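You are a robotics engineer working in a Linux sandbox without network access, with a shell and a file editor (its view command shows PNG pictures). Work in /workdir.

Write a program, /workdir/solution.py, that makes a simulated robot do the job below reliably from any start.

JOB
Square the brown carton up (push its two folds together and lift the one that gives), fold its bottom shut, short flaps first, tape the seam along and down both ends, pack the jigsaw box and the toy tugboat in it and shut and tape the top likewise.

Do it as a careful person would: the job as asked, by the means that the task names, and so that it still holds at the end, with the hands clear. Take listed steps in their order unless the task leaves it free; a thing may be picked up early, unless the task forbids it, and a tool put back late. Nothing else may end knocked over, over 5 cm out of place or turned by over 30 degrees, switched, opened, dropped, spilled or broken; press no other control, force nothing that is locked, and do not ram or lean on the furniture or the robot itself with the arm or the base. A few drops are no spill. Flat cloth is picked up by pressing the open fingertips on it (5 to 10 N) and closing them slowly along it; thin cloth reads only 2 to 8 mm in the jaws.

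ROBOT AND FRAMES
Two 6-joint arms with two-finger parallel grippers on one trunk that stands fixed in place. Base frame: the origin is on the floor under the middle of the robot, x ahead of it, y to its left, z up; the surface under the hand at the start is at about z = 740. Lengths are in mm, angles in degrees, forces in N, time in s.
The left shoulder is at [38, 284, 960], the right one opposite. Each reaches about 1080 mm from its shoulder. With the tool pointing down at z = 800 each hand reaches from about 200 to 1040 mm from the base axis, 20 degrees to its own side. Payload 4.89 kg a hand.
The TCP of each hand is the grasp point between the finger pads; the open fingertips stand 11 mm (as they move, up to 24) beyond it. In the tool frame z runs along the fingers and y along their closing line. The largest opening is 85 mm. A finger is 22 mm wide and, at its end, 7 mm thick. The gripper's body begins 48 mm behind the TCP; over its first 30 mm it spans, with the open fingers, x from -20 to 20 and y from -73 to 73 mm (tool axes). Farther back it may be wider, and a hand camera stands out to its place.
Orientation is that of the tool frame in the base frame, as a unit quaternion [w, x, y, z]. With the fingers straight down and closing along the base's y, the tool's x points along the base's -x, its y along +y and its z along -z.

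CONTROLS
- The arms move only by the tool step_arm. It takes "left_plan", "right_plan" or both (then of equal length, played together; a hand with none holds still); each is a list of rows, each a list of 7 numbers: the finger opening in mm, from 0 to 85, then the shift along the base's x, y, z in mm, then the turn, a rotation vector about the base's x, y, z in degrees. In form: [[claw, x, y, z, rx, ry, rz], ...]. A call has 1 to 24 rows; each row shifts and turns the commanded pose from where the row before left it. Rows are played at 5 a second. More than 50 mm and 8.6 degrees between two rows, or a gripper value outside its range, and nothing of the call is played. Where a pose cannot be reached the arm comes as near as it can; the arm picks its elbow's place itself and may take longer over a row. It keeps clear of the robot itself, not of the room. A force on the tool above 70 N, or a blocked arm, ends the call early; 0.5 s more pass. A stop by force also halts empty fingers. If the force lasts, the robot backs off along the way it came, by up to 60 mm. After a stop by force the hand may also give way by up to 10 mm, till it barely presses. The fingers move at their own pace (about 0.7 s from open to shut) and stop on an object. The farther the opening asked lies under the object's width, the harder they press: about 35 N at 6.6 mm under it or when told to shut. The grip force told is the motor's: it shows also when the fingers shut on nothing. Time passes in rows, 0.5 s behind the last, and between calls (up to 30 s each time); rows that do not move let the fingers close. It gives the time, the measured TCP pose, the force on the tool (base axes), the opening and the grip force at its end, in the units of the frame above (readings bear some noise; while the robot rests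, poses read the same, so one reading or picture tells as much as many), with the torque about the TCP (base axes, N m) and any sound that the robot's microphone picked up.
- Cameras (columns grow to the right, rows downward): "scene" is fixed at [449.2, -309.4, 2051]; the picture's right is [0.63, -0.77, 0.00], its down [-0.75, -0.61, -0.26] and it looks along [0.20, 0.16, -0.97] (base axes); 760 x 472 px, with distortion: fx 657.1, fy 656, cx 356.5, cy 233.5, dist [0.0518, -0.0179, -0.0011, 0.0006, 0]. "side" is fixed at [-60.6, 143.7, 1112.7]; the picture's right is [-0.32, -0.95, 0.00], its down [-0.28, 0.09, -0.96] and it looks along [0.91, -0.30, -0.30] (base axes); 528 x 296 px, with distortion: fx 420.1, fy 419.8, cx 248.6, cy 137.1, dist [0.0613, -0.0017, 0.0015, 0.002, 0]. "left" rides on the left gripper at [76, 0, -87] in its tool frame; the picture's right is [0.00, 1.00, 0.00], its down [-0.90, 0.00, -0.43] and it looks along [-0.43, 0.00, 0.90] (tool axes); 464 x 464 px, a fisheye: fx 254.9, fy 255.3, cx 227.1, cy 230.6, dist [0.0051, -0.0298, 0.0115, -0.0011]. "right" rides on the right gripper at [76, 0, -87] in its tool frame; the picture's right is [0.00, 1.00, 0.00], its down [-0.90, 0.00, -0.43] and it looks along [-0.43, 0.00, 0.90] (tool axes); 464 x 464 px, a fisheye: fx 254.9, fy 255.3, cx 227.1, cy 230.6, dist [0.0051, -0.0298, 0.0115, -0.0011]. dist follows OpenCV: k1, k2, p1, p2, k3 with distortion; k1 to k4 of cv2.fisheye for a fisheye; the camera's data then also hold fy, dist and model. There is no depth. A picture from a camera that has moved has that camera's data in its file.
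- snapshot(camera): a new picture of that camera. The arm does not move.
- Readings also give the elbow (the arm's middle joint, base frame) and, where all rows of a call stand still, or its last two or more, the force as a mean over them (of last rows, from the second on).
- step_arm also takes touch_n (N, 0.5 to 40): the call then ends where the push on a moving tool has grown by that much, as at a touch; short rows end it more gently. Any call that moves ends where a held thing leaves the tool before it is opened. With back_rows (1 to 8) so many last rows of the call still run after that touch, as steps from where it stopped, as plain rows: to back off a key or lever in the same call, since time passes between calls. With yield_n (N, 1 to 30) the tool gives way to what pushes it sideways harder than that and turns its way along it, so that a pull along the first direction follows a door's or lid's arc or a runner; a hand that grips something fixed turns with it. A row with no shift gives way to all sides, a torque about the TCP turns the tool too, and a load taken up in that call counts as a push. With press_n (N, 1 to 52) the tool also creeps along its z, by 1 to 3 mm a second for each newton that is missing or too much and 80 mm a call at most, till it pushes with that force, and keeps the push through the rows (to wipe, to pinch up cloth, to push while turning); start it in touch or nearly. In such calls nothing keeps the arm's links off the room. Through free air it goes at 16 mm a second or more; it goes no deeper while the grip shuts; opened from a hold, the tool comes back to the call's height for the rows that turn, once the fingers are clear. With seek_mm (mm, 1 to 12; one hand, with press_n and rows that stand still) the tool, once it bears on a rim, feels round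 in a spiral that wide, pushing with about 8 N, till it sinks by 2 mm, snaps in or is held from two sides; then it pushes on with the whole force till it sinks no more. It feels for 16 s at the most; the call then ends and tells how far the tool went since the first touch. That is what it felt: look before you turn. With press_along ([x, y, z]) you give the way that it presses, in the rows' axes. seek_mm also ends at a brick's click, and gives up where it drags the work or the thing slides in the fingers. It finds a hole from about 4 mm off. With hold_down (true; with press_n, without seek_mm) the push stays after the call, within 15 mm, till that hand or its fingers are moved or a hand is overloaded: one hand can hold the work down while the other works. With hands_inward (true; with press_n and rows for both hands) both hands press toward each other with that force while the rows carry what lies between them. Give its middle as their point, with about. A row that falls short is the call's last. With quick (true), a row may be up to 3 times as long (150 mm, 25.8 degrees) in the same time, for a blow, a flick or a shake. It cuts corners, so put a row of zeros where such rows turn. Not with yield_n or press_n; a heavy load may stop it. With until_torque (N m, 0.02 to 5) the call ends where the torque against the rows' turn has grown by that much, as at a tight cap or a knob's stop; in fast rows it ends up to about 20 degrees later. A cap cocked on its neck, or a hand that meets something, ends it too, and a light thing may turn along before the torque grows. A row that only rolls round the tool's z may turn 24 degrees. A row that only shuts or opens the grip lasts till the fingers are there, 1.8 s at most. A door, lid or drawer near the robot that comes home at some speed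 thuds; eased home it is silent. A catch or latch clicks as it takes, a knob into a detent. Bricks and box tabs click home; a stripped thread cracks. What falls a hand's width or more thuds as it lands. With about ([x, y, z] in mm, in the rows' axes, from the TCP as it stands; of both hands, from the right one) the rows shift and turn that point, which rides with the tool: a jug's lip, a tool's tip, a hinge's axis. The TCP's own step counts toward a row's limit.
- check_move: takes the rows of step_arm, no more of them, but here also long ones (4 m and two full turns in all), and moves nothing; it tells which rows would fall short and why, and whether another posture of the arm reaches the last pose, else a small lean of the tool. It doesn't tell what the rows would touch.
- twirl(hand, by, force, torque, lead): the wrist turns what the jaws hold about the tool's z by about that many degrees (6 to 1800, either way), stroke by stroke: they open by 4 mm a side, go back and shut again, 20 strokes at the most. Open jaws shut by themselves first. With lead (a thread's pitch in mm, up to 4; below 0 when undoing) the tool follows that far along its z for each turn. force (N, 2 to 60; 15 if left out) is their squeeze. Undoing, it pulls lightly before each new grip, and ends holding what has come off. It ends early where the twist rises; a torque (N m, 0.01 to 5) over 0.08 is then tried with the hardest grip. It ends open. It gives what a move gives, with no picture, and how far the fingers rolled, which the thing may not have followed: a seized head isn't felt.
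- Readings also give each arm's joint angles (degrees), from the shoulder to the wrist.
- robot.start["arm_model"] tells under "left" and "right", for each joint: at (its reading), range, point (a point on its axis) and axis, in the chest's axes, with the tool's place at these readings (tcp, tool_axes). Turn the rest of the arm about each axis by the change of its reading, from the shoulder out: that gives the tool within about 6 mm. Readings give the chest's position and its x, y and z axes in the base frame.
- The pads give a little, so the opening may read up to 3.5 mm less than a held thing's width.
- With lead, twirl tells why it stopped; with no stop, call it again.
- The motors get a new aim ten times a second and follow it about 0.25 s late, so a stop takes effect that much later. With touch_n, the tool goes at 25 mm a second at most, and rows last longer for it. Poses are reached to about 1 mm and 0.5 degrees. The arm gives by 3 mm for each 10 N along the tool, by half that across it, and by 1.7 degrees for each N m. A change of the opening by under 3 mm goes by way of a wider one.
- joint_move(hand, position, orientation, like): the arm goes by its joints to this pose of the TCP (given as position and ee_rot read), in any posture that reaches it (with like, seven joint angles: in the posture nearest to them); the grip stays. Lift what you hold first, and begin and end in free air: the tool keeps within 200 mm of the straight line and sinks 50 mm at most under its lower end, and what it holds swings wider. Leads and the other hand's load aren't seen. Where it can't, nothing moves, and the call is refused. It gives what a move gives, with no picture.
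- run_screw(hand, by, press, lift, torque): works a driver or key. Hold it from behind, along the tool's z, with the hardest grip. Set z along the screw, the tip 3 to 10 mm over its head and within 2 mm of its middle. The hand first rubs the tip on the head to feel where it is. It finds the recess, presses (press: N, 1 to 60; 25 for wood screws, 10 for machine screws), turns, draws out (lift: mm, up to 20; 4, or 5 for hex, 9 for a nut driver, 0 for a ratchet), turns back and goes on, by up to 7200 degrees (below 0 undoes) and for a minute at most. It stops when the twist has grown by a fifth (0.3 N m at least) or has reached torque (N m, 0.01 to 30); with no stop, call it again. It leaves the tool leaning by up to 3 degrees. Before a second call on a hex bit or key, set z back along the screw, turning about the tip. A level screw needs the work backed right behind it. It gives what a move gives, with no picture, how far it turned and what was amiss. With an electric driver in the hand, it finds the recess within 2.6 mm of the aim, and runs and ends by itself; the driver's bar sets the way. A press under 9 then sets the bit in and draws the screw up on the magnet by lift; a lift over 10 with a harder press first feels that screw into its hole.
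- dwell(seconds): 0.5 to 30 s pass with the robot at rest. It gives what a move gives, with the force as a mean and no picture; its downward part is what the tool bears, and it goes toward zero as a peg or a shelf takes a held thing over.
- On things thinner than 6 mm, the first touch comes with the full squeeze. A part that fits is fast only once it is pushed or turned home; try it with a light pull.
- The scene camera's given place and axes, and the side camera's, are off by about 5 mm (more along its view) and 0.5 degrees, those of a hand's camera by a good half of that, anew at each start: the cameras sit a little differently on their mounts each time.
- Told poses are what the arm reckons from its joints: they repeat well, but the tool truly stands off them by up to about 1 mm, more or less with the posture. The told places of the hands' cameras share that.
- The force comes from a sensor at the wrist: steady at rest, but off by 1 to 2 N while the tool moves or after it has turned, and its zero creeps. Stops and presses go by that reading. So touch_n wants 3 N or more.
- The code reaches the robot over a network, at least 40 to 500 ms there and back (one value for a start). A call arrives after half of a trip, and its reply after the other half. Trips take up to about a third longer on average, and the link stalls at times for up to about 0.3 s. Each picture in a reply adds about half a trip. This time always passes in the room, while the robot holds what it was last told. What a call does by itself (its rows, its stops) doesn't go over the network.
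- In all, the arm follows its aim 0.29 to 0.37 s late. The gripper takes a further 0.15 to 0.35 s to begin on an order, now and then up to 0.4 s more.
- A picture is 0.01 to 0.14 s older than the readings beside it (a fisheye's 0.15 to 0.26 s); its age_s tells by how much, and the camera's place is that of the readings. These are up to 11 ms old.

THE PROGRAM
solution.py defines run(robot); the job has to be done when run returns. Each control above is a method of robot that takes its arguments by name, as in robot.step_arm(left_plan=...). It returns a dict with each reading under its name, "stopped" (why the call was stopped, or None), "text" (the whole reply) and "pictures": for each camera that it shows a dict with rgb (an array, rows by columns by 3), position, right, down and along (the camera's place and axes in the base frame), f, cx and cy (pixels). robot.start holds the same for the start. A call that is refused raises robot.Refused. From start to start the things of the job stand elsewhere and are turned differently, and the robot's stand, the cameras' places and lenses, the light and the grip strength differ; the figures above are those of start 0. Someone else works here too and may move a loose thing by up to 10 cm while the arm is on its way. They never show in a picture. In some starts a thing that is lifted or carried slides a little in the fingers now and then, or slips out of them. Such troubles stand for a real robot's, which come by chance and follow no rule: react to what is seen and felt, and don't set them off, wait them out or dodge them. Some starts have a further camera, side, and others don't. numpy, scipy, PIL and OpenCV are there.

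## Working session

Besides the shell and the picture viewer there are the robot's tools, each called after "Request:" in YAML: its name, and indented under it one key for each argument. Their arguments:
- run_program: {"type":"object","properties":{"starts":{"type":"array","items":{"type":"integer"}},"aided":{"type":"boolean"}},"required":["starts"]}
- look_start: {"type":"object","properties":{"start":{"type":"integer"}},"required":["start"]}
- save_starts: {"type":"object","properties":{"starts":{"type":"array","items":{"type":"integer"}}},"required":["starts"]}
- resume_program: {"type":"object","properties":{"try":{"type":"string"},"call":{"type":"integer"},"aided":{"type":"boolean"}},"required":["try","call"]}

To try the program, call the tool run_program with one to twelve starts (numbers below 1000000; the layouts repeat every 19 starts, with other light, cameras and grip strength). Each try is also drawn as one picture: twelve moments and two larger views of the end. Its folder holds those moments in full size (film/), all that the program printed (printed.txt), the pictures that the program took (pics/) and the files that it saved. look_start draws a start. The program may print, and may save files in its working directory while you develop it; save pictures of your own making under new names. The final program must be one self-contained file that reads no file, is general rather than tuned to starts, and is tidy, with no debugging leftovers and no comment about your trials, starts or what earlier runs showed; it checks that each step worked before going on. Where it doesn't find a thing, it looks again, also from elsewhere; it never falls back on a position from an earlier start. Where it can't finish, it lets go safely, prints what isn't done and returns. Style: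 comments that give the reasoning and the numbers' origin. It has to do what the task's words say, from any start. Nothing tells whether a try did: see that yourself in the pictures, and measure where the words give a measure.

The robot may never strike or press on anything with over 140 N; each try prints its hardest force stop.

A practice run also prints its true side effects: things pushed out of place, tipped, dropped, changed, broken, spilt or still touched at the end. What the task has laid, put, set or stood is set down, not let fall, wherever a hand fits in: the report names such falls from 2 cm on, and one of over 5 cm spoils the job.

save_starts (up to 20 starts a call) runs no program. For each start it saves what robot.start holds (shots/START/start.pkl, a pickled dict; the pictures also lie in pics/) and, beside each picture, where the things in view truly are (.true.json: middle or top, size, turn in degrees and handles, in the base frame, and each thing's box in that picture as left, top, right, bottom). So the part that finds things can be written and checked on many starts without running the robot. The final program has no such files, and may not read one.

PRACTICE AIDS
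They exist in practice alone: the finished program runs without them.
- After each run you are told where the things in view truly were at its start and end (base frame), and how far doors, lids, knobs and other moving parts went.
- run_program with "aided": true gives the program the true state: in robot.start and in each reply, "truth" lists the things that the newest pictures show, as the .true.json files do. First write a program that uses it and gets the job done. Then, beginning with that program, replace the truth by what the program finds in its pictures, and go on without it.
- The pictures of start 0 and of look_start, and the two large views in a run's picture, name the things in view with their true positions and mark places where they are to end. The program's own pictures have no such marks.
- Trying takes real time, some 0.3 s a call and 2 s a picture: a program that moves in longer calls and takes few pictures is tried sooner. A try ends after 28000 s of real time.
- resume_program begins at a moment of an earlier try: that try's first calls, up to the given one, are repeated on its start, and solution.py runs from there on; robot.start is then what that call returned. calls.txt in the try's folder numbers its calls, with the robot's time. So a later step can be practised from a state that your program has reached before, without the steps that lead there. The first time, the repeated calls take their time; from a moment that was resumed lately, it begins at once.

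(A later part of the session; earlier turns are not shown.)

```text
truly, at the end (base frame, mm): brown carton middle [750.0, -20.0, 742.0], turned -62.0 degrees; jigsaw box middle [640.0, 234.0, 760.0], turned 133.0 degrees; brown carton inside top [706.0, -43.0, 818.0], turned -62.0 degrees; toy tugboat middle [487.0, 124.0, 763.0], turned 143.0 degrees
truly, parts that move: brown carton back bottom flap turns from 90 (shut) to 0 (open) degrees: 0 at the start, 0 to 0 on the way, 0 at the end; brown carton right bottom flap turns from 90 (shut) to 0 (open) degrees: -0 at the start, -0 to -0 on the way, -0 at the end; brown carton front bottom flap turns from 90 (shut) to 0 (open) degrees: 0 at the start, 0 to 0 on the way, 0 at the end; brown carton back wall turns from 90 (shut) to 0 (open) degrees: 178 at the start, 178 to 178 on the way, 178 at the end; brown carton left bottom flap turns from 90 (shut) to 0 (open) degrees: 0 at the start, 0 to 0 on the way, 0 at the end; brown carton right wall turns from 90 (shut) to 0 (open) degrees: 2 at the start, 2 to 2 on the way, 2 at the end; brown carton left wall turns from 90 (shut) to 0 (open) degrees: 2 at the start, 2 to 2 on the way, 2 at the end; brown carton left top flap turns from 90 (shut) to 0 (open) degrees: 0 at the start, 0 to 0 on the way, 0 at the end
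Trouble while trying to square the carton up: the carton isn't where it was.
Trouble while trying to square the carton up: the carton isn't where it was.
Trouble while trying to square the carton up: the carton isn't where it was.
Not done: square the carton up; stand it bottom up; set it straight; fold the short bottom flaps; fold the long bottom flaps; tape the bottom; tip the carton on its side; tip it upright; spread its top flaps; pack the jigsaw box; pack the toy tugboat; fold the short top flaps; fold the long top flaps; tape the top; put the tape gun back; take the hands away.

start 24: the program ran to its end; ended at 281 s after 92 calls; force stops 0; side effects: none; picture: runs/042_start24/film.png
truly, at the start (base frame, mm): brown carton middle [586.0, 47.0, 742.0], turned -64.0 degrees; jigsaw box middle [483.0, 217.0, 760.0], turned -177.0 degrees; brown carton inside top [541.0, 25.0, 818.0], turned -64.0 degrees; toy tugboat middle [333.0, 171.0, 763.0], turned -151.0 degrees; brown carton right wall middle [668.0, -119.0, 744.0], turned to 2.0 degrees (shut 90.0, open 0.0); brown carton back wall middle [653.0, -87.0, 751.0], turned to 178.0 degrees (shut 90.0, open 0.0); brown carton right bottom flap middle [588.0, -159.0, 744.0], turned to -0.0 degrees (shut 90.0, open 0.0); brown carton back bottom flap middle [569.0, -129.0, 751.0], turned to 0.0 degrees (shut 90.0, open 0.0); brown carton right top flap middle [749.0, -79.0, 744.0], turned to -0.0 degrees (shut 90.0, open 0.0); brown carton back top flap middle [737.0, -46.0, 751.0], turned to 0.0 degrees (shut 90.0, open 0.0); red tape gun middle [918.0, -264.0, 769.0], turned 52.0 degrees; brown carton front bottom flap middle [502.0, 5.0, 742.0], turned to 0.0 degrees (shut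 90.0, open 0.0); brown carton left wall middle [570.0, 78.0, 748.0], turned to 2.0 degrees (shut 90.0, open 0.0); brown carton front top flap middle [670.0, 89.0, 742.0], turned to 0.0 degrees (shut 90.0, open 0.0); brown carton left bottom flap middle [490.0, 38.0, 748.0], turned to 0.0 degrees (shut 90.0, open 0.0); brown carton left top flap middle [651.0, 118.0, 748.0], turned to 0.0 degrees (shut 90.0, open 0.0)
truly, at the end (base frame, mm): brown carton middle [586.0, 47.0, 742.0], turned -64.0 degrees; jigsaw box middle [483.0, 217.0, 760.0], turned -177.0 degrees; brown carton inside top [541.0, 25.0, 818.0], turned -64.0 degrees; toy tugboat middle [333.0, 171.0, 763.0], turned -151.0 degrees
truly, parts that move: brown carton right wall turns from 90 (shut) to 0 (open) degrees: 2 at the start, 2 to 2 on the way, 2 at the end; brown carton back wall turns from 90 (shut) to 0 (open) degrees: 178 at the start, 178 to 178 on the way, 178 at the end; brown carton right bottom flap turns from 90 (shut) to 0 (open) degrees: -0 at the start, -0 to -0 on the way, -0 at the end; brown carton back bottom flap turns from 90 (shut) to 0 (open) degrees: 0 at the start, 0 to 0 on the way, 0 at the end; brown carton right top flap turns from 90 (shut) to 0 (open) degrees: -0 at the start, -0 to -0 on the way, -0 at the end; brown carton back top flap turns from 90 (shut) to 0 (open) degrees: 0 at the start, 0 to 0 on the way, 0 at the end; brown carton front bottom flap turns from 90 (shut) to 0 (open) degrees: 0 at the start, 0 to 0 on the way, 0 at the end; brown carton left wall turns from 90 (shut) to 0 (open) degrees: 2 at the start, 2 to 2 on the way, 2 at the end
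Trouble while trying to find the things: found no free way for the arms.
Trouble while letting go: found no free way for the arms.
Trouble while letting go: found no free way for the arms.
Trouble while trying to square the carton up: the carton isn't where it was.
Trouble while trying to square the carton up: the carton isn't where it was.
Trouble while trying to square the carton up: the carton isn't where it was.
Not done: square the carton up; stand it bottom up; set it straight; fold the short bottom flaps; fold the long bottom flaps; tape the bottom; tip the carton on its side; tip it upright; spread its top flaps; pack the jigsaw box; pack the toy tugboat; fold the short top flaps; fold the long top flaps; tape the top; put the tape gun back; take the hands away.

start 6: the program ran to its end; ended at 283 s after 85 calls; force stops 0; side effects: none; picture: runs/042_start6/film.png
truly, at the start (base frame, mm): brown carton middle [616.0, -41.0, 742.0], turned -61.0 degrees; jigsaw box middle [607.0, 234.0, 760.0], turned -92.0 degrees; brown carton inside top [573.0, -65.0, 818.0], turned -61.0 degrees; toy tugboat middle [473.0, 194.0, 763.0], turned -154.0 degrees; brown carton back bottom flap middle [607.0, -218.0, 751.0], turned to 0.0 degrees (shut 90.0, open 0.0); brown carton right bottom flap middle [628.0, -247.0, 744.0], turned to -0.0 degrees (shut 90.0, open 0.0); brown carton back wall middle [689.0, -172.0, 751.0], turned to 178.0 degrees (shut 90.0, open 0.0); brown carton right wall middle [706.0, -203.0, 744.0], turned to 2.0 degrees (shut 90.0, open 0.0); brown carton front bottom flap middle [534.0, -87.0, 742.0], turned to 0.0 degrees (shut 90.0, open 0.0); brown carton back top flap middle [771.0, -126.0, 751.0], turned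 to 0.0 degrees (shut 90.0, open 0.0); brown carton right top flap middle [785.0, -159.0, 744.0], turned to -0.0 degrees (shut 90.0, open 0.0); brown carton left bottom flap middle [520.0, -54.0, 748.0], turned to 0.0 degrees (shut 90.0, open 0.0); brown carton left wall middle [599.0, -11.0, 748.0], turned to 2.0 degrees (shut 90.0, open 0.0); brown carton front top flap middle [698.0, 4.0, 742.0], turned to 0.0 degrees (shut 90.0, open 0.0); leaflet middle [936.0, 153.0, 873.0], turned -48.0 degrees; brown carton left top flap middle [677.0, 33.0, 748.0], turned to 0.0 degrees (shut 90.0, open 0.0)
truly, at the end (base frame, mm): brown carton middle [616.0, -41.0, 742.0], turned -61.0 degrees; jigsaw box middle [607.0, 234.0, 760.0], turned -92.0 degrees; brown carton inside top [573.0, -65.0, 818.0], turned -61.0 degrees; toy tugboat middle [473.0, 194.0, 763.0], turned -154.0 degrees
truly, parts that move: brown carton back bottom flap turns from 90 (shut) to 0 (open) degrees: 0 at the start, 0 to 0 on the way, 0 at the end; brown carton right bottom flap turns from 90 (shut) to 0 (open) degrees: -0 at the start, -0 to -0 on the way, -0 at the end; brown carton back wall turns from 90 (shut) to 0 (open) degrees: 178 at the start, 178 to 178 on the way, 178 at the end; brown carton right wall turns from 90 (shut) to 0 (open) degrees: 2 at the start, 2 to 2 on the way, 2 at the end; brown carton front bottom flap turns from 90 (shut) to 0 (open) degrees: 0 at the start, 0 to 0 on the way, 0 at the end; brown carton back top flap turns from 90 (shut) to 0 (open) degrees: 0 at the start, 0 to 0 on the way, 0 at the end; brown carton right top flap turns from 90 (shut) to 0 (open) degrees: -0 at the start, -0 to -0 on the way, -0 at the end; brown carton left bottom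 flap turns from 90 (shut) to 0 (open) degrees: 0 at the start, 0 to 0 on the way, 0 at the end
Trouble while trying to square the carton up: the carton isn't where it was.
Trouble while trying to square the carton up: the carton isn't where it was.
Trouble while trying to square the carton up: the carton isn't where it was.
Not done: square the carton up; stand it bottom up; set it straight; fold the short bottom flaps; fold the long bottom flaps; tape the bottom; tip the carton on its side; tip it upright; spread its top flaps; pack the jigsaw box; pack the toy tugboat; fold the short top flaps; fold the long top flaps; tape the top; put the tape gun back; take the hands away.

start 26: the program ran to its end; ended at 299 s after 85 calls; force stops 0; side effects: none; picture: runs/042_start26/film.png
truly, at the start (base frame, mm): brown carton middle [638.0, -37.0, 742.0], turned -57.0 degrees; jigsaw box middle [509.0, 171.0, 760.0], turned 177.0 degrees; brown carton inside top [596.0, -64.0, 818.0], turned -57.0 degrees; toy tugboat middle [419.0, 18.0, 763.0], turned -71.0 degrees; brown carton back bottom flap middle [640.0, -214.0, 751.0], turned to 0.0 degrees (shut 90.0, open 0.0); brown carton right bottom flap middle [662.0, -241.0, 744.0], turned to -0.0 degrees (shut 90.0, open 0.0); brown carton back wall middle [719.0, -163.0, 751.0], turned to 178.0 degrees (shut 90.0, open 0.0); brown carton front bottom flap middle [559.0, -88.0, 742.0], turned to 0.0 degrees (shut 90.0, open 0.0); brown carton right wall middle [738.0, -193.0, 744.0], turned to 2.0 degrees (shut 90.0, open 0.0); brown carton left bottom flap middle [543.0, -56.0, 748.0], turned to 0.0 degrees (shut 90.0, open 0.0); brown carton left top flap middle [695.0, 41.0, 748.0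], turned to 0.0 degrees (shut 90.0, open 0.0); brown carton left wall middle [619.0, -7.0, 748.0], turned to 2.0 degrees (shut 90.0, open 0.0); brown carton back top flap middle [798.0, -112.0, 751.0], turned to 0.0 degrees (shut 90.0, open 0.0); brown carton right top flap middle [814.0, -144.0, 744.0], turned to -0.0 degrees (shut 90.0, open 0.0); brown carton front top flap middle [717.0, 14.0, 742.0], turned to 0.0 degrees (shut 90.0, open 0.0)
truly, at the end (base frame, mm): brown carton middle [638.0, -37.0, 742.0], turned -57.0 degrees; jigsaw box middle [509.0, 171.0, 760.0], turned 177.0 degrees; brown carton inside top [596.0, -64.0, 818.0], turned -57.0 degrees; toy tugboat middle [419.0, 18.0, 763.0], turned -71.0 degrees
truly, parts that move: brown carton back bottom flap turns from 90 (shut) to 0 (open) degrees: 0 at the start, 0 to 0 on the way, 0 at the end; brown carton right bottom flap turns from 90 (shut) to 0 (open) degrees: -0 at the start, -0 to -0 on the way, -0 at the end; brown carton back wall turns from 90 (shut) to 0 (open) degrees: 178 at the start, 178 to 178 on the way, 178 at the end; brown carton front bottom flap turns from 90 (shut) to 0 (open) degrees: 0 at the start, 0 to 0 on the way, 0 at the end; brown carton right wall turns from 90 (shut) to 0 (open) degrees: 2 at the start, 2 to 2 on the way, 2 at the end; brown carton left bottom flap turns from 90 (shut) to 0 (open) degrees: 0 at the start, 0 to 0 on the way, 0 at the end; brown carton left top flap turns from 90 (shut) to 0 (open) degrees: 0 at the start, 0 to 0 on the way, 0 at the end; brown carton left wall turns from 90 (shut) to 0 (open) degrees: 2 at the start, 2 to 2 on the way, 2 at the end
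Trouble while trying to square the carton up: the carton isn't where it was.
Trouble while trying to square the carton up: the carton isn't where it was.
Trouble while trying to square the carton up: the carton isn't where it was.
Not done: square the carton up; stand it bottom up; set it straight; fold the short bottom flaps; fold the long bottom flaps; tape the bottom; tip the carton on its side; tip it upright; spread its top flaps; pack the jigsaw box; pack the toy tugboat; fold the short top flaps; fold the long top flaps; tape the top; put the tape gun back; take the hands away.

start 27: the program ran to its end; ended at 360 s after 106 calls; force stops 0; side effects: none; picture: runs/042_start27/film.png
truly, at the start (base frame, mm): jigsaw box middle [991.0, 71.0, 760.0], turned -72.0 degrees; brown carton inside top [782.0, -169.0, 818.0], turned -98.0 degrees; toy tugboat middle [817.0, 134.0, 763.0], turned 53.0 degrees; brown carton back bottom flap middle [718.0, -312.0, 751.0], turned to 0.0 degrees (shut 90.0, open 0.0); brown carton right bottom flap middle [717.0, -347.0, 744.0], turned to -0.0 degrees (shut 90.0, open 0.0); brown carton front bottom flap middle [738.0, -163.0, 742.0], turned to 0.0 degrees (shut 90.0, open 0.0); brown carton back wall middle [811.0, -325.0, 751.0], turned to 178.0 degrees (shut 90.0, open 0.0); brown carton right wall middle [806.0, -360.0, 744.0], turned to 2.0 degrees (shut 90.0, open 0.0); brown carton left bottom flap middle [747.0, -129.0, 748.0], turned to 0.0 degrees (shut 90.0, open 0.0)
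truly, at the end (base frame, mm): brown carton middle [794.0, -138.0, 742.0], turned -99.0 degrees; jigsaw box middle [991.0, 71.0, 760.0], turned -72.0 degrees; brown carton inside top [745.0, -131.0, 818.0], turned -99.0 degrees; toy tugboat middle [817.0, 134.0, 763.0], turned 53.0 degrees
truly, parts that move: brown carton back bottom flap turns from 90 (shut) to 0 (open) degrees: 0 at the start, 0 to 0 on the way, 0 at the end; brown carton right bottom flap turns from 90 (shut) to 0 (open) degrees: -0 at the start, -0 to -0 on the way, -0 at the end; brown carton front bottom flap turns from 90 (shut) to 0 (open) degrees: 0 at the start, 0 to 0.1 on the way, 0.1 at the end; brown carton back wall turns from 90 (shut) to 0 (open) degrees: 178 at the start, 178 to 178 on the way, 178 at the end; brown carton right wall turns from 90 (shut) to 0 (open) degrees: 2 at the start, 2 to 2 on the way, 2 at the end; brown carton left bottom flap turns from 90 (shut) to 0 (open) degrees: 0 at the start, 0 to 0 on the way, 0 at the end; brown carton left wall turns from 90 (shut) to 0 (open) degrees: 2 at the start, 2 to 2 on the way, 2 at the end; brown carton left top flap turns from 90 (shut) to 0 (open) degrees: 0 at the start, 0 to 0 on the way, 0 at the end
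Trouble while trying to square the carton up: the carton isn't where it was.
Trouble while trying to square the carton up: the carton isn't where it was.
Trouble while trying to square the carton up: the carton isn't where it was.
Not done: square the carton up; stand it bottom up; set it straight; fold the short bottom flaps; fold the long bottom flaps; tape the bottom; tip the carton on its side; tip it upright; spread its top flaps; pack the jigsaw box; pack the toy tugboat; fold the short top flaps; fold the long top flaps; tape the top; put the tape gun back; take the hands away.

start 29: the program ran to its end; ended at 262 s after 86 calls; force stops 0; side effects: none; picture: runs/042_start29/film.png
truly, at the start (base frame, mm): brown carton middle [776.0, -97.0, 742.0], turned -80.0 degrees; jigsaw box middle [780.0, 145.0, 760.0], turned 20.0 degrees; brown carton inside top [727.0, -106.0, 818.0], turned -80.0 degrees; toy tugboat middle [649.0, 126.0, 763.0], turned -88.0 degrees; brown carton back bottom flap middle [711.0, -261.0, 751.0], turned to 0.0 degrees (shut 90.0, open 0.0); brown carton front bottom flap middle [684.0, -114.0, 742.0], turned to 0.0 degrees (shut 90.0, open 0.0); brown carton left bottom flap middle [681.0, -78.0, 748.0], turned to 0.0 degrees (shut 90.0, open 0.0); brown carton right bottom flap middle [721.0, -295.0, 744.0], turned to -0.0 degrees (shut 90.0, open 0.0); brown carton back wall middle [803.0, -244.0, 751.0], turned to 178.0 degrees (shut 90.0, open 0.0); brown carton left wall middle [770.0, -62.0, 748.0], turned to 2.0 degrees (shut 90.0, open 0.0); brown carton right wall middle [809.0, -279.0, 744.0], turned to 2.0 degrees (shut 90.0, open 0.0)
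truly, at the end (base frame, mm): brown carton middle [776.0, -97.0, 742.0], turned -80.0 degrees; jigsaw box middle [780.0, 145.0, 760.0], turned 20.0 degrees; brown carton inside top [727.0, -106.0, 818.0], turned -80.0 degrees; toy tugboat middle [649.0, 126.0, 763.0], turned -88.0 degrees
truly, parts that move: brown carton back bottom flap turns from 90 (shut) to 0 (open) degrees: 0 at the start, 0 to 0 on the way, 0 at the end; brown carton front bottom flap turns from 90 (shut) to 0 (open) degrees: 0 at the start, 0 to 0 on the way, 0 at the end; brown carton left bottom flap turns from 90 (shut) to 0 (open) degrees: 0 at the start, 0 to 0 on the way, 0 at the end; brown carton right bottom flap turns from 90 (shut) to 0 (open) degrees: -0 at the start, -0 to -0 on the way, -0 at the end; brown carton back wall turns from 90 (shut) to 0 (open) degrees: 178 at the start, 178 to 178 on the way, 178 at the end; brown carton left wall turns from 90 (shut) to 0 (open) degrees: 2 at the start, 2 to 2 on the way, 2 at the end; brown carton right wall turns from 90 (shut) to 0 (open) degrees: 2 at the start, 2 to 2 on the way, 2 at the end; brown carton left top flap turns from 90 (shut) to 0 (open) degrees: 0 at the start, 0 to 0 on the way, 0 at the end
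Trouble while trying to square the carton up: the carton isn't where it was.
Trouble while trying to square the carton up: the carton isn't where it was.
Trouble while trying to square the carton up: the carton isn't where it was.
Not done: square the carton up; stand it bottom up; set it straight; fold the short bottom flaps; fold the long bottom flaps; tape the bottom; tip the carton on its side; tip it upright; spread its top flaps; pack the jigsaw box; pack the toy tugboat; fold the short top flaps; fold the long top flaps; tape the top; put the tape gun back; take the hands away.

start 32: the program ran to its end; ended at 319 s after 100 calls; force stops 0; side effects: none; picture: runs/042_start32/film.png
truly, at the start (base frame, mm): brown carton middle [620.0, -59.0, 742.0], turned -63.0 degrees; jigsaw box middle [621.0, 142.0, 760.0], turned -150.0 degrees; brown carton inside top [576.0, -81.0, 818.0], turned -63.0 degrees; toy tugboat middle [435.0, 99.0, 763.0], turned -113.0 degrees; brown carton right bottom flap middle [623.0, -264.0, 744.0], turned to -0.0 degrees (shut 90.0, open 0.0); brown carton right wall middle [704.0, -224.0, 744.0], turned to 2.0 degrees (shut 90.0, open 0.0); brown carton back bottom flap middle [604.0, -235.0, 751.0], turned to 0.0 degrees (shut 90.0, open 0.0); brown carton back wall middle [688.0, -193.0, 751.0], turned to 178.0 degrees (shut 90.0, open 0.0); brown carton right top flap middle [784.0, -183.0, 744.0], turned to -0.0 degrees (shut 90.0, open 0.0); brown carton back top flap middle [771.0, -150.0, 751.0], turned to 0.0 degrees (shut 90.0, open 0.0); brown carton left top flap middle [685.0, 13.0, 748.0], turned to 0.0 degrees (shut 90.0, open 0.0); brown carton front bottom flap middle [536.0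, -101.0, 742.0], turned to 0.0 degrees (shut 90.0, open 0.0); brown carton front top flap middle [704.0, -16.0, 742.0], turned to 0.0 degrees (shut 90.0, open 0.0); brown carton left wall middle [604.0, -27.0, 748.0], turned to 2.0 degrees (shut 90.0, open 0.0); brown carton left bottom flap middle [524.0, -68.0, 748.0], turned to 0.0 degrees (shut 90.0, open 0.0); leaflet middle [986.0, 103.0, 873.0], turned -48.0 degrees
truly, at the end (base frame, mm): brown carton middle [602.0, -66.0, 742.0], turned -59.0 degrees; jigsaw box middle [621.0, 142.0, 760.0], turned -150.0 degrees; brown carton inside top [560.0, -92.0, 818.0], turned -59.0 degrees; toy tugboat middle [435.0, 99.0, 763.0], turned -113.0 degrees
truly, parts that move: brown carton right bottom flap turns from 90 (shut) to 0 (open) degrees: -0 at the start, -0 to -0 on the way, -0 at the end; brown carton right wall turns from 90 (shut) to 0 (open) degrees: 2 at the start, 2 to 2 on the way, 2 at the end; brown carton back bottom flap turns from 90 (shut) to 0 (open) degrees: 0 at the start, 0 to 0 on the way, 0 at the end; brown carton back wall turns from 90 (shut) to 0 (open) degrees: 178 at the start, 178 to 178 on the way, 178 at the end; brown carton right top flap turns from 90 (shut) to 0 (open) degrees: -0 at the start, -0 to -0 on the way, -0 at the end; brown carton back top flap turns from 90 (shut) to 0 (open) degrees: 0 at the start, 0 to 0 on the way, 0 at the end; brown carton left top flap turns from 90 (shut) to 0 (open) degrees: 0 at the start, 0 to 0 on the way, 0 at the end; brown carton front bottom flap turns from 90 (shut) to 0 (open) degrees: 0 at the start, 0 to 0.1 on the way, 0.1 at the end
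Trouble while trying to square the carton up: the carton isn't where it was.
Trouble while trying to square the carton up: the carton isn't where it was.
Trouble while trying to square the carton up: the carton isn't where it was.
Not done: square the carton up; stand it bottom up; set it straight; fold the short bottom flaps; fold the long bottom flaps; tape the bottom; tip the carton on its side; tip it upright; spread its top flaps; pack the jigsaw box; pack the toy tugboat; fold the short top flaps; fold the long top flaps; tape the top; put the tape gun back; take the hands away.

start 35: the program ran to its end; ended at 852 s after 288 calls; force stops 0; side effects: none; picture: runs/042_start35/film.png
truly, at the start (base frame, mm): jigsaw box middle [417.0, 43.0, 760.0], turned -28.0 degrees; brown carton inside top [671.0, -5.0, 818.0], turned -6.0 degrees; toy tugboat middle [356.0, -67.0, 763.0], turned -118.0 degrees; leaflet middle [766.0, 416.0, 873.0], turned -3.0 degrees; brown carton left top flap middle [651.0, 138.0, 748.0], turned to 0.0 degrees (shut 90.0, open 0.0); brown carton front top flap middle [686.0, 138.0, 742.0], turned to 0.0 degrees (shut 90.0, open 0.0); brown carton left bottom flap middle [631.0, -41.0, 748.0], turned to 0.0 degrees (shut 90.0, open 0.0); brown carton front bottom flap middle [666.0, -49.0, 742.0], turned to 0.0 degrees (shut 90.0, open 0.0); brown carton back top flap middle [835.0, 122.0, 751.0], turned to 0.0 degrees (shut 90.0, open 0.0); brown carton left wall middle [641.0, 48.0, 748.0], turned to 2.0 degrees (shut 90.0, open 0.0); brown carton right top flap middle [870.0, 114.0, 744.0], turned to -0.0 degrees (shut 90.0, open 0.0); brown carton back bottom flap middle [815.0, -65.0, 751.0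], turned to 0.0 degrees (shut 90.0, open 0.0); brown carton back wall middle [825.0, 28.0, 751.0], turned to 178.0 degrees (shut 90.0, open 0.0); brown carton right bottom flap middle [850.0, -65.0, 744.0], turned to -0.0 degrees (shut 90.0, open 0.0); brown carton right wall middle [860.0, 25.0, 744.0], turned to 2.0 degrees (shut 90.0, open 0.0)
truly, at the end (base frame, mm): jigsaw box middle [403.0, 50.0, 760.0], turned -25.0 degrees; brown carton inside top [599.0, 48.0, 818.0], turned -30.0 degrees; toy tugboat middle [356.0, -67.0, 763.0], turned -118.0 degrees
truly, parts that move: brown carton left top flap turns from 90 (shut) to 0 (open) degrees: 0 at the start, 0 to 0 on the way, 0 at the end; brown carton front top flap turns from 90 (shut) to 0 (open) degrees: 0 at the start, 0 to 0.1 on the way, 0.1 at the end; brown carton left bottom flap turns from 90 (shut) to 0 (open) degrees: 0 at the start, -0.2 to 0 on the way, -0.2 at the end; brown carton front bottom flap turns from 90 (shut) to 0 (open) degrees: 0 at the start, 0 to 0.1 on the way, 0.1 at the end; brown carton back top flap turns from 90 (shut) to 0 (open) degrees: 0 at the start, 0 to 0 on the way, 0 at the end; brown carton left wall turns from 90 (shut) to 0 (open) degrees: 2 at the start, 2 to 2 on the way, 2 at the end; brown carton right top flap turns from 90 (shut) to 0 (open) degrees: -0 at the start, -0 to -0 on the way, -0 at the end; brown carton back bottom flap turns from 90 (shut) to 0 (open) degrees: 0 at the start, 0 to 0 on the way, 0 at the end
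Trouble while trying to square the carton up: the carton doesn't come within reach.
Trouble while trying to square the carton up: the carton can't be brought within reach.
Trouble while trying to square the carton up: the carton doesn't come within reach.
Not done: square the carton up; stand it bottom up; set it straight; fold the short bottom flaps; fold the long bottom flaps; tape the bottom; tip the carton on its side; tip it upright; spread its top flaps; pack the jigsaw box; pack the toy tugboat; fold the short top flaps; fold the long top flaps; tape the top; put the tape gun back; take the hands away.

start 36: the program ran to its end; ended at 359 s after 104 calls; force stops 0; side effects: none; picture: runs/042_start36/film.png
truly, at the start (base frame, mm): brown carton middle [597.0, 19.0, 742.0], turned -27.0 degrees; jigsaw box middle [629.0, 268.0, 760.0], turned -129.0 degrees; brown carton inside top [575.0, -25.0, 818.0], turned -27.0 degrees; toy tugboat middle [387.0, 33.0, 763.0], turned 159.0 degrees; brown carton back bottom flap middle [688.0, -133.0, 751.0], turned to 0.0 degrees (shut 90.0, open 0.0); brown carton front bottom flap middle [555.0, -65.0, 742.0], turned to 0.0 degrees (shut 90.0, open 0.0); brown carton left bottom flap middle [525.0, -45.0, 748.0], turned to 0.0 degrees (shut 90.0, open 0.0); brown carton back wall middle [731.0, -49.0, 751.0], turned to 178.0 degrees (shut 90.0, open 0.0); brown carton left wall middle [566.0, 35.0, 748.0], turned to 2.0 degrees (shut 90.0, open 0.0); brown carton left top flap middle [607.0, 115.0, 748.0], turned to 0.0 degrees (shut 90.0, open 0.0); brown carton front top flap middle [640.0, 103.0, 742.0], turned to 0.0 degrees (shut 90.0, open 0.0); brown carton back top flap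 middle [773.0, 35.0, 751.0], turned to 0.0 degrees (shut 90.0, open 0.0); red tape gun middle [935.0, -305.0, 769.0], turned 67.0 degrees; leaflet middle [949.0, 145.0, 873.0], turned -51.0 degrees
truly, at the end (base frame, mm): brown carton middle [613.0, -39.0, 742.0], turned -39.0 degrees; jigsaw box middle [629.0, 268.0, 760.0], turned -129.0 degrees; brown carton inside top [582.0, -77.0, 818.0], turned -39.0 degrees; toy tugboat middle [387.0, 33.0, 763.0], turned 159.0 degrees
truly, parts that move: brown carton back bottom flap turns from 90 (shut) to 0 (open) degrees: 0 at the start, 0 to 0.5 on the way, 0.5 at the end; brown carton front bottom flap turns from 90 (shut) to 0 (open) degrees: 0 at the start, 0 to 0.1 on the way, 0.1 at the end; brown carton left bottom flap turns from 90 (shut) to 0 (open) degrees: 0 at the start, 0 to 0 on the way, 0 at the end; brown carton back wall turns from 90 (shut) to 0 (open) degrees: 178 at the start, 178 to 178 on the way, 178 at the end; brown carton left wall turns from 90 (shut) to 0 (open) degrees: 2 at the start, 2 to 2 on the way, 2 at the end; brown carton left top flap turns from 90 (shut) to 0 (open) degrees: 0 at the start, 0 to 0 on the way, 0 at the end; brown carton front top flap turns from 90 (shut) to 0 (open) degrees: 0 at the start, 0 to 0.1 on the way, 0.1 at the end; brown carton back top flap turns from 90 (shut) to 0 (open) degrees: 0 at the start, 0 to 0 on the way, 0 at the end
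Trouble while trying to square the carton up: the carton isn't where it was.
Trouble while trying to square the carton up: the carton isn't where it was.
Trouble while trying to square the carton up: the carton isn't where it was.
Not done: square the carton up; stand it bottom up; set it straight; fold the short bottom flaps; fold the long bottom flaps; tape the bottom; tip the carton on its side; tip it upright; spread its top flaps; pack the jigsaw box; pack the toy tugboat; fold the short top flaps; fold the long top flaps; tape the top; put the tape gun back; take the hands away.
```

```bash
cd /workdir; ls; ls dev; wc -l src/*; cat dev/l.sh
```

```text
__pycache__
dev
pics
runs
shots
solution.py
src
start0
build.py
cam.py
cfg.py
e1.py
e10.py
e11.py
e12.py
e13.py
e14.py
e15.py
e16.py
e17.py
e18.py
e19.py
e2.py
e20.py
e3.py
e4.py
e5.py
e6.py
e7.py
e8.py
e9.py
ed.py
ed1.py
ed10.py
ed2.py
ed3.py
ed4.py
ed5.py
ed6.py
ed7.py
ed8.py
ed9.py
f1.py
g16.py
gunpos.py
hook.py
l.sh
lay.pkl
lay.py
lib0.py
mk.py
mock.py
o1.txt
o2.txt
rd.py
s8.py
sol.py
src_041
src_041b
src_042
t.py
t2.py
t3.py
tv.py
v.py
vv.py
wd.py
why.py
   305 src/p1_geom.py
   329 src/p2_vision.py
   441 src/p3_poses.py
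   196 src/p4_arms.py
   825 src/p5_job.py
  2096 total
#!/usr/bin/env python3
"l.sh [run[.start]] [grep regex]"
import sys,re,os; sys.path.insert(0,'/workdir/dev'); from rd import *
a=sys.argv[1:]; x=a.pop(0) if a and re.fullmatch(r'[\d.]+',a[0]) else None
for d in rundirs(x):
    print('#####',os.path.basename(d))
    if os.path.exists(d+'/log.txt'):
        for l in open(d+'/log.txt'):
            if not a or re.search(a[0],l): print(l.rstrip())
    if os.path.exists(d+'/printed.txt'): print(open(d+'/printed.txt').read()[-600:],end='')
```

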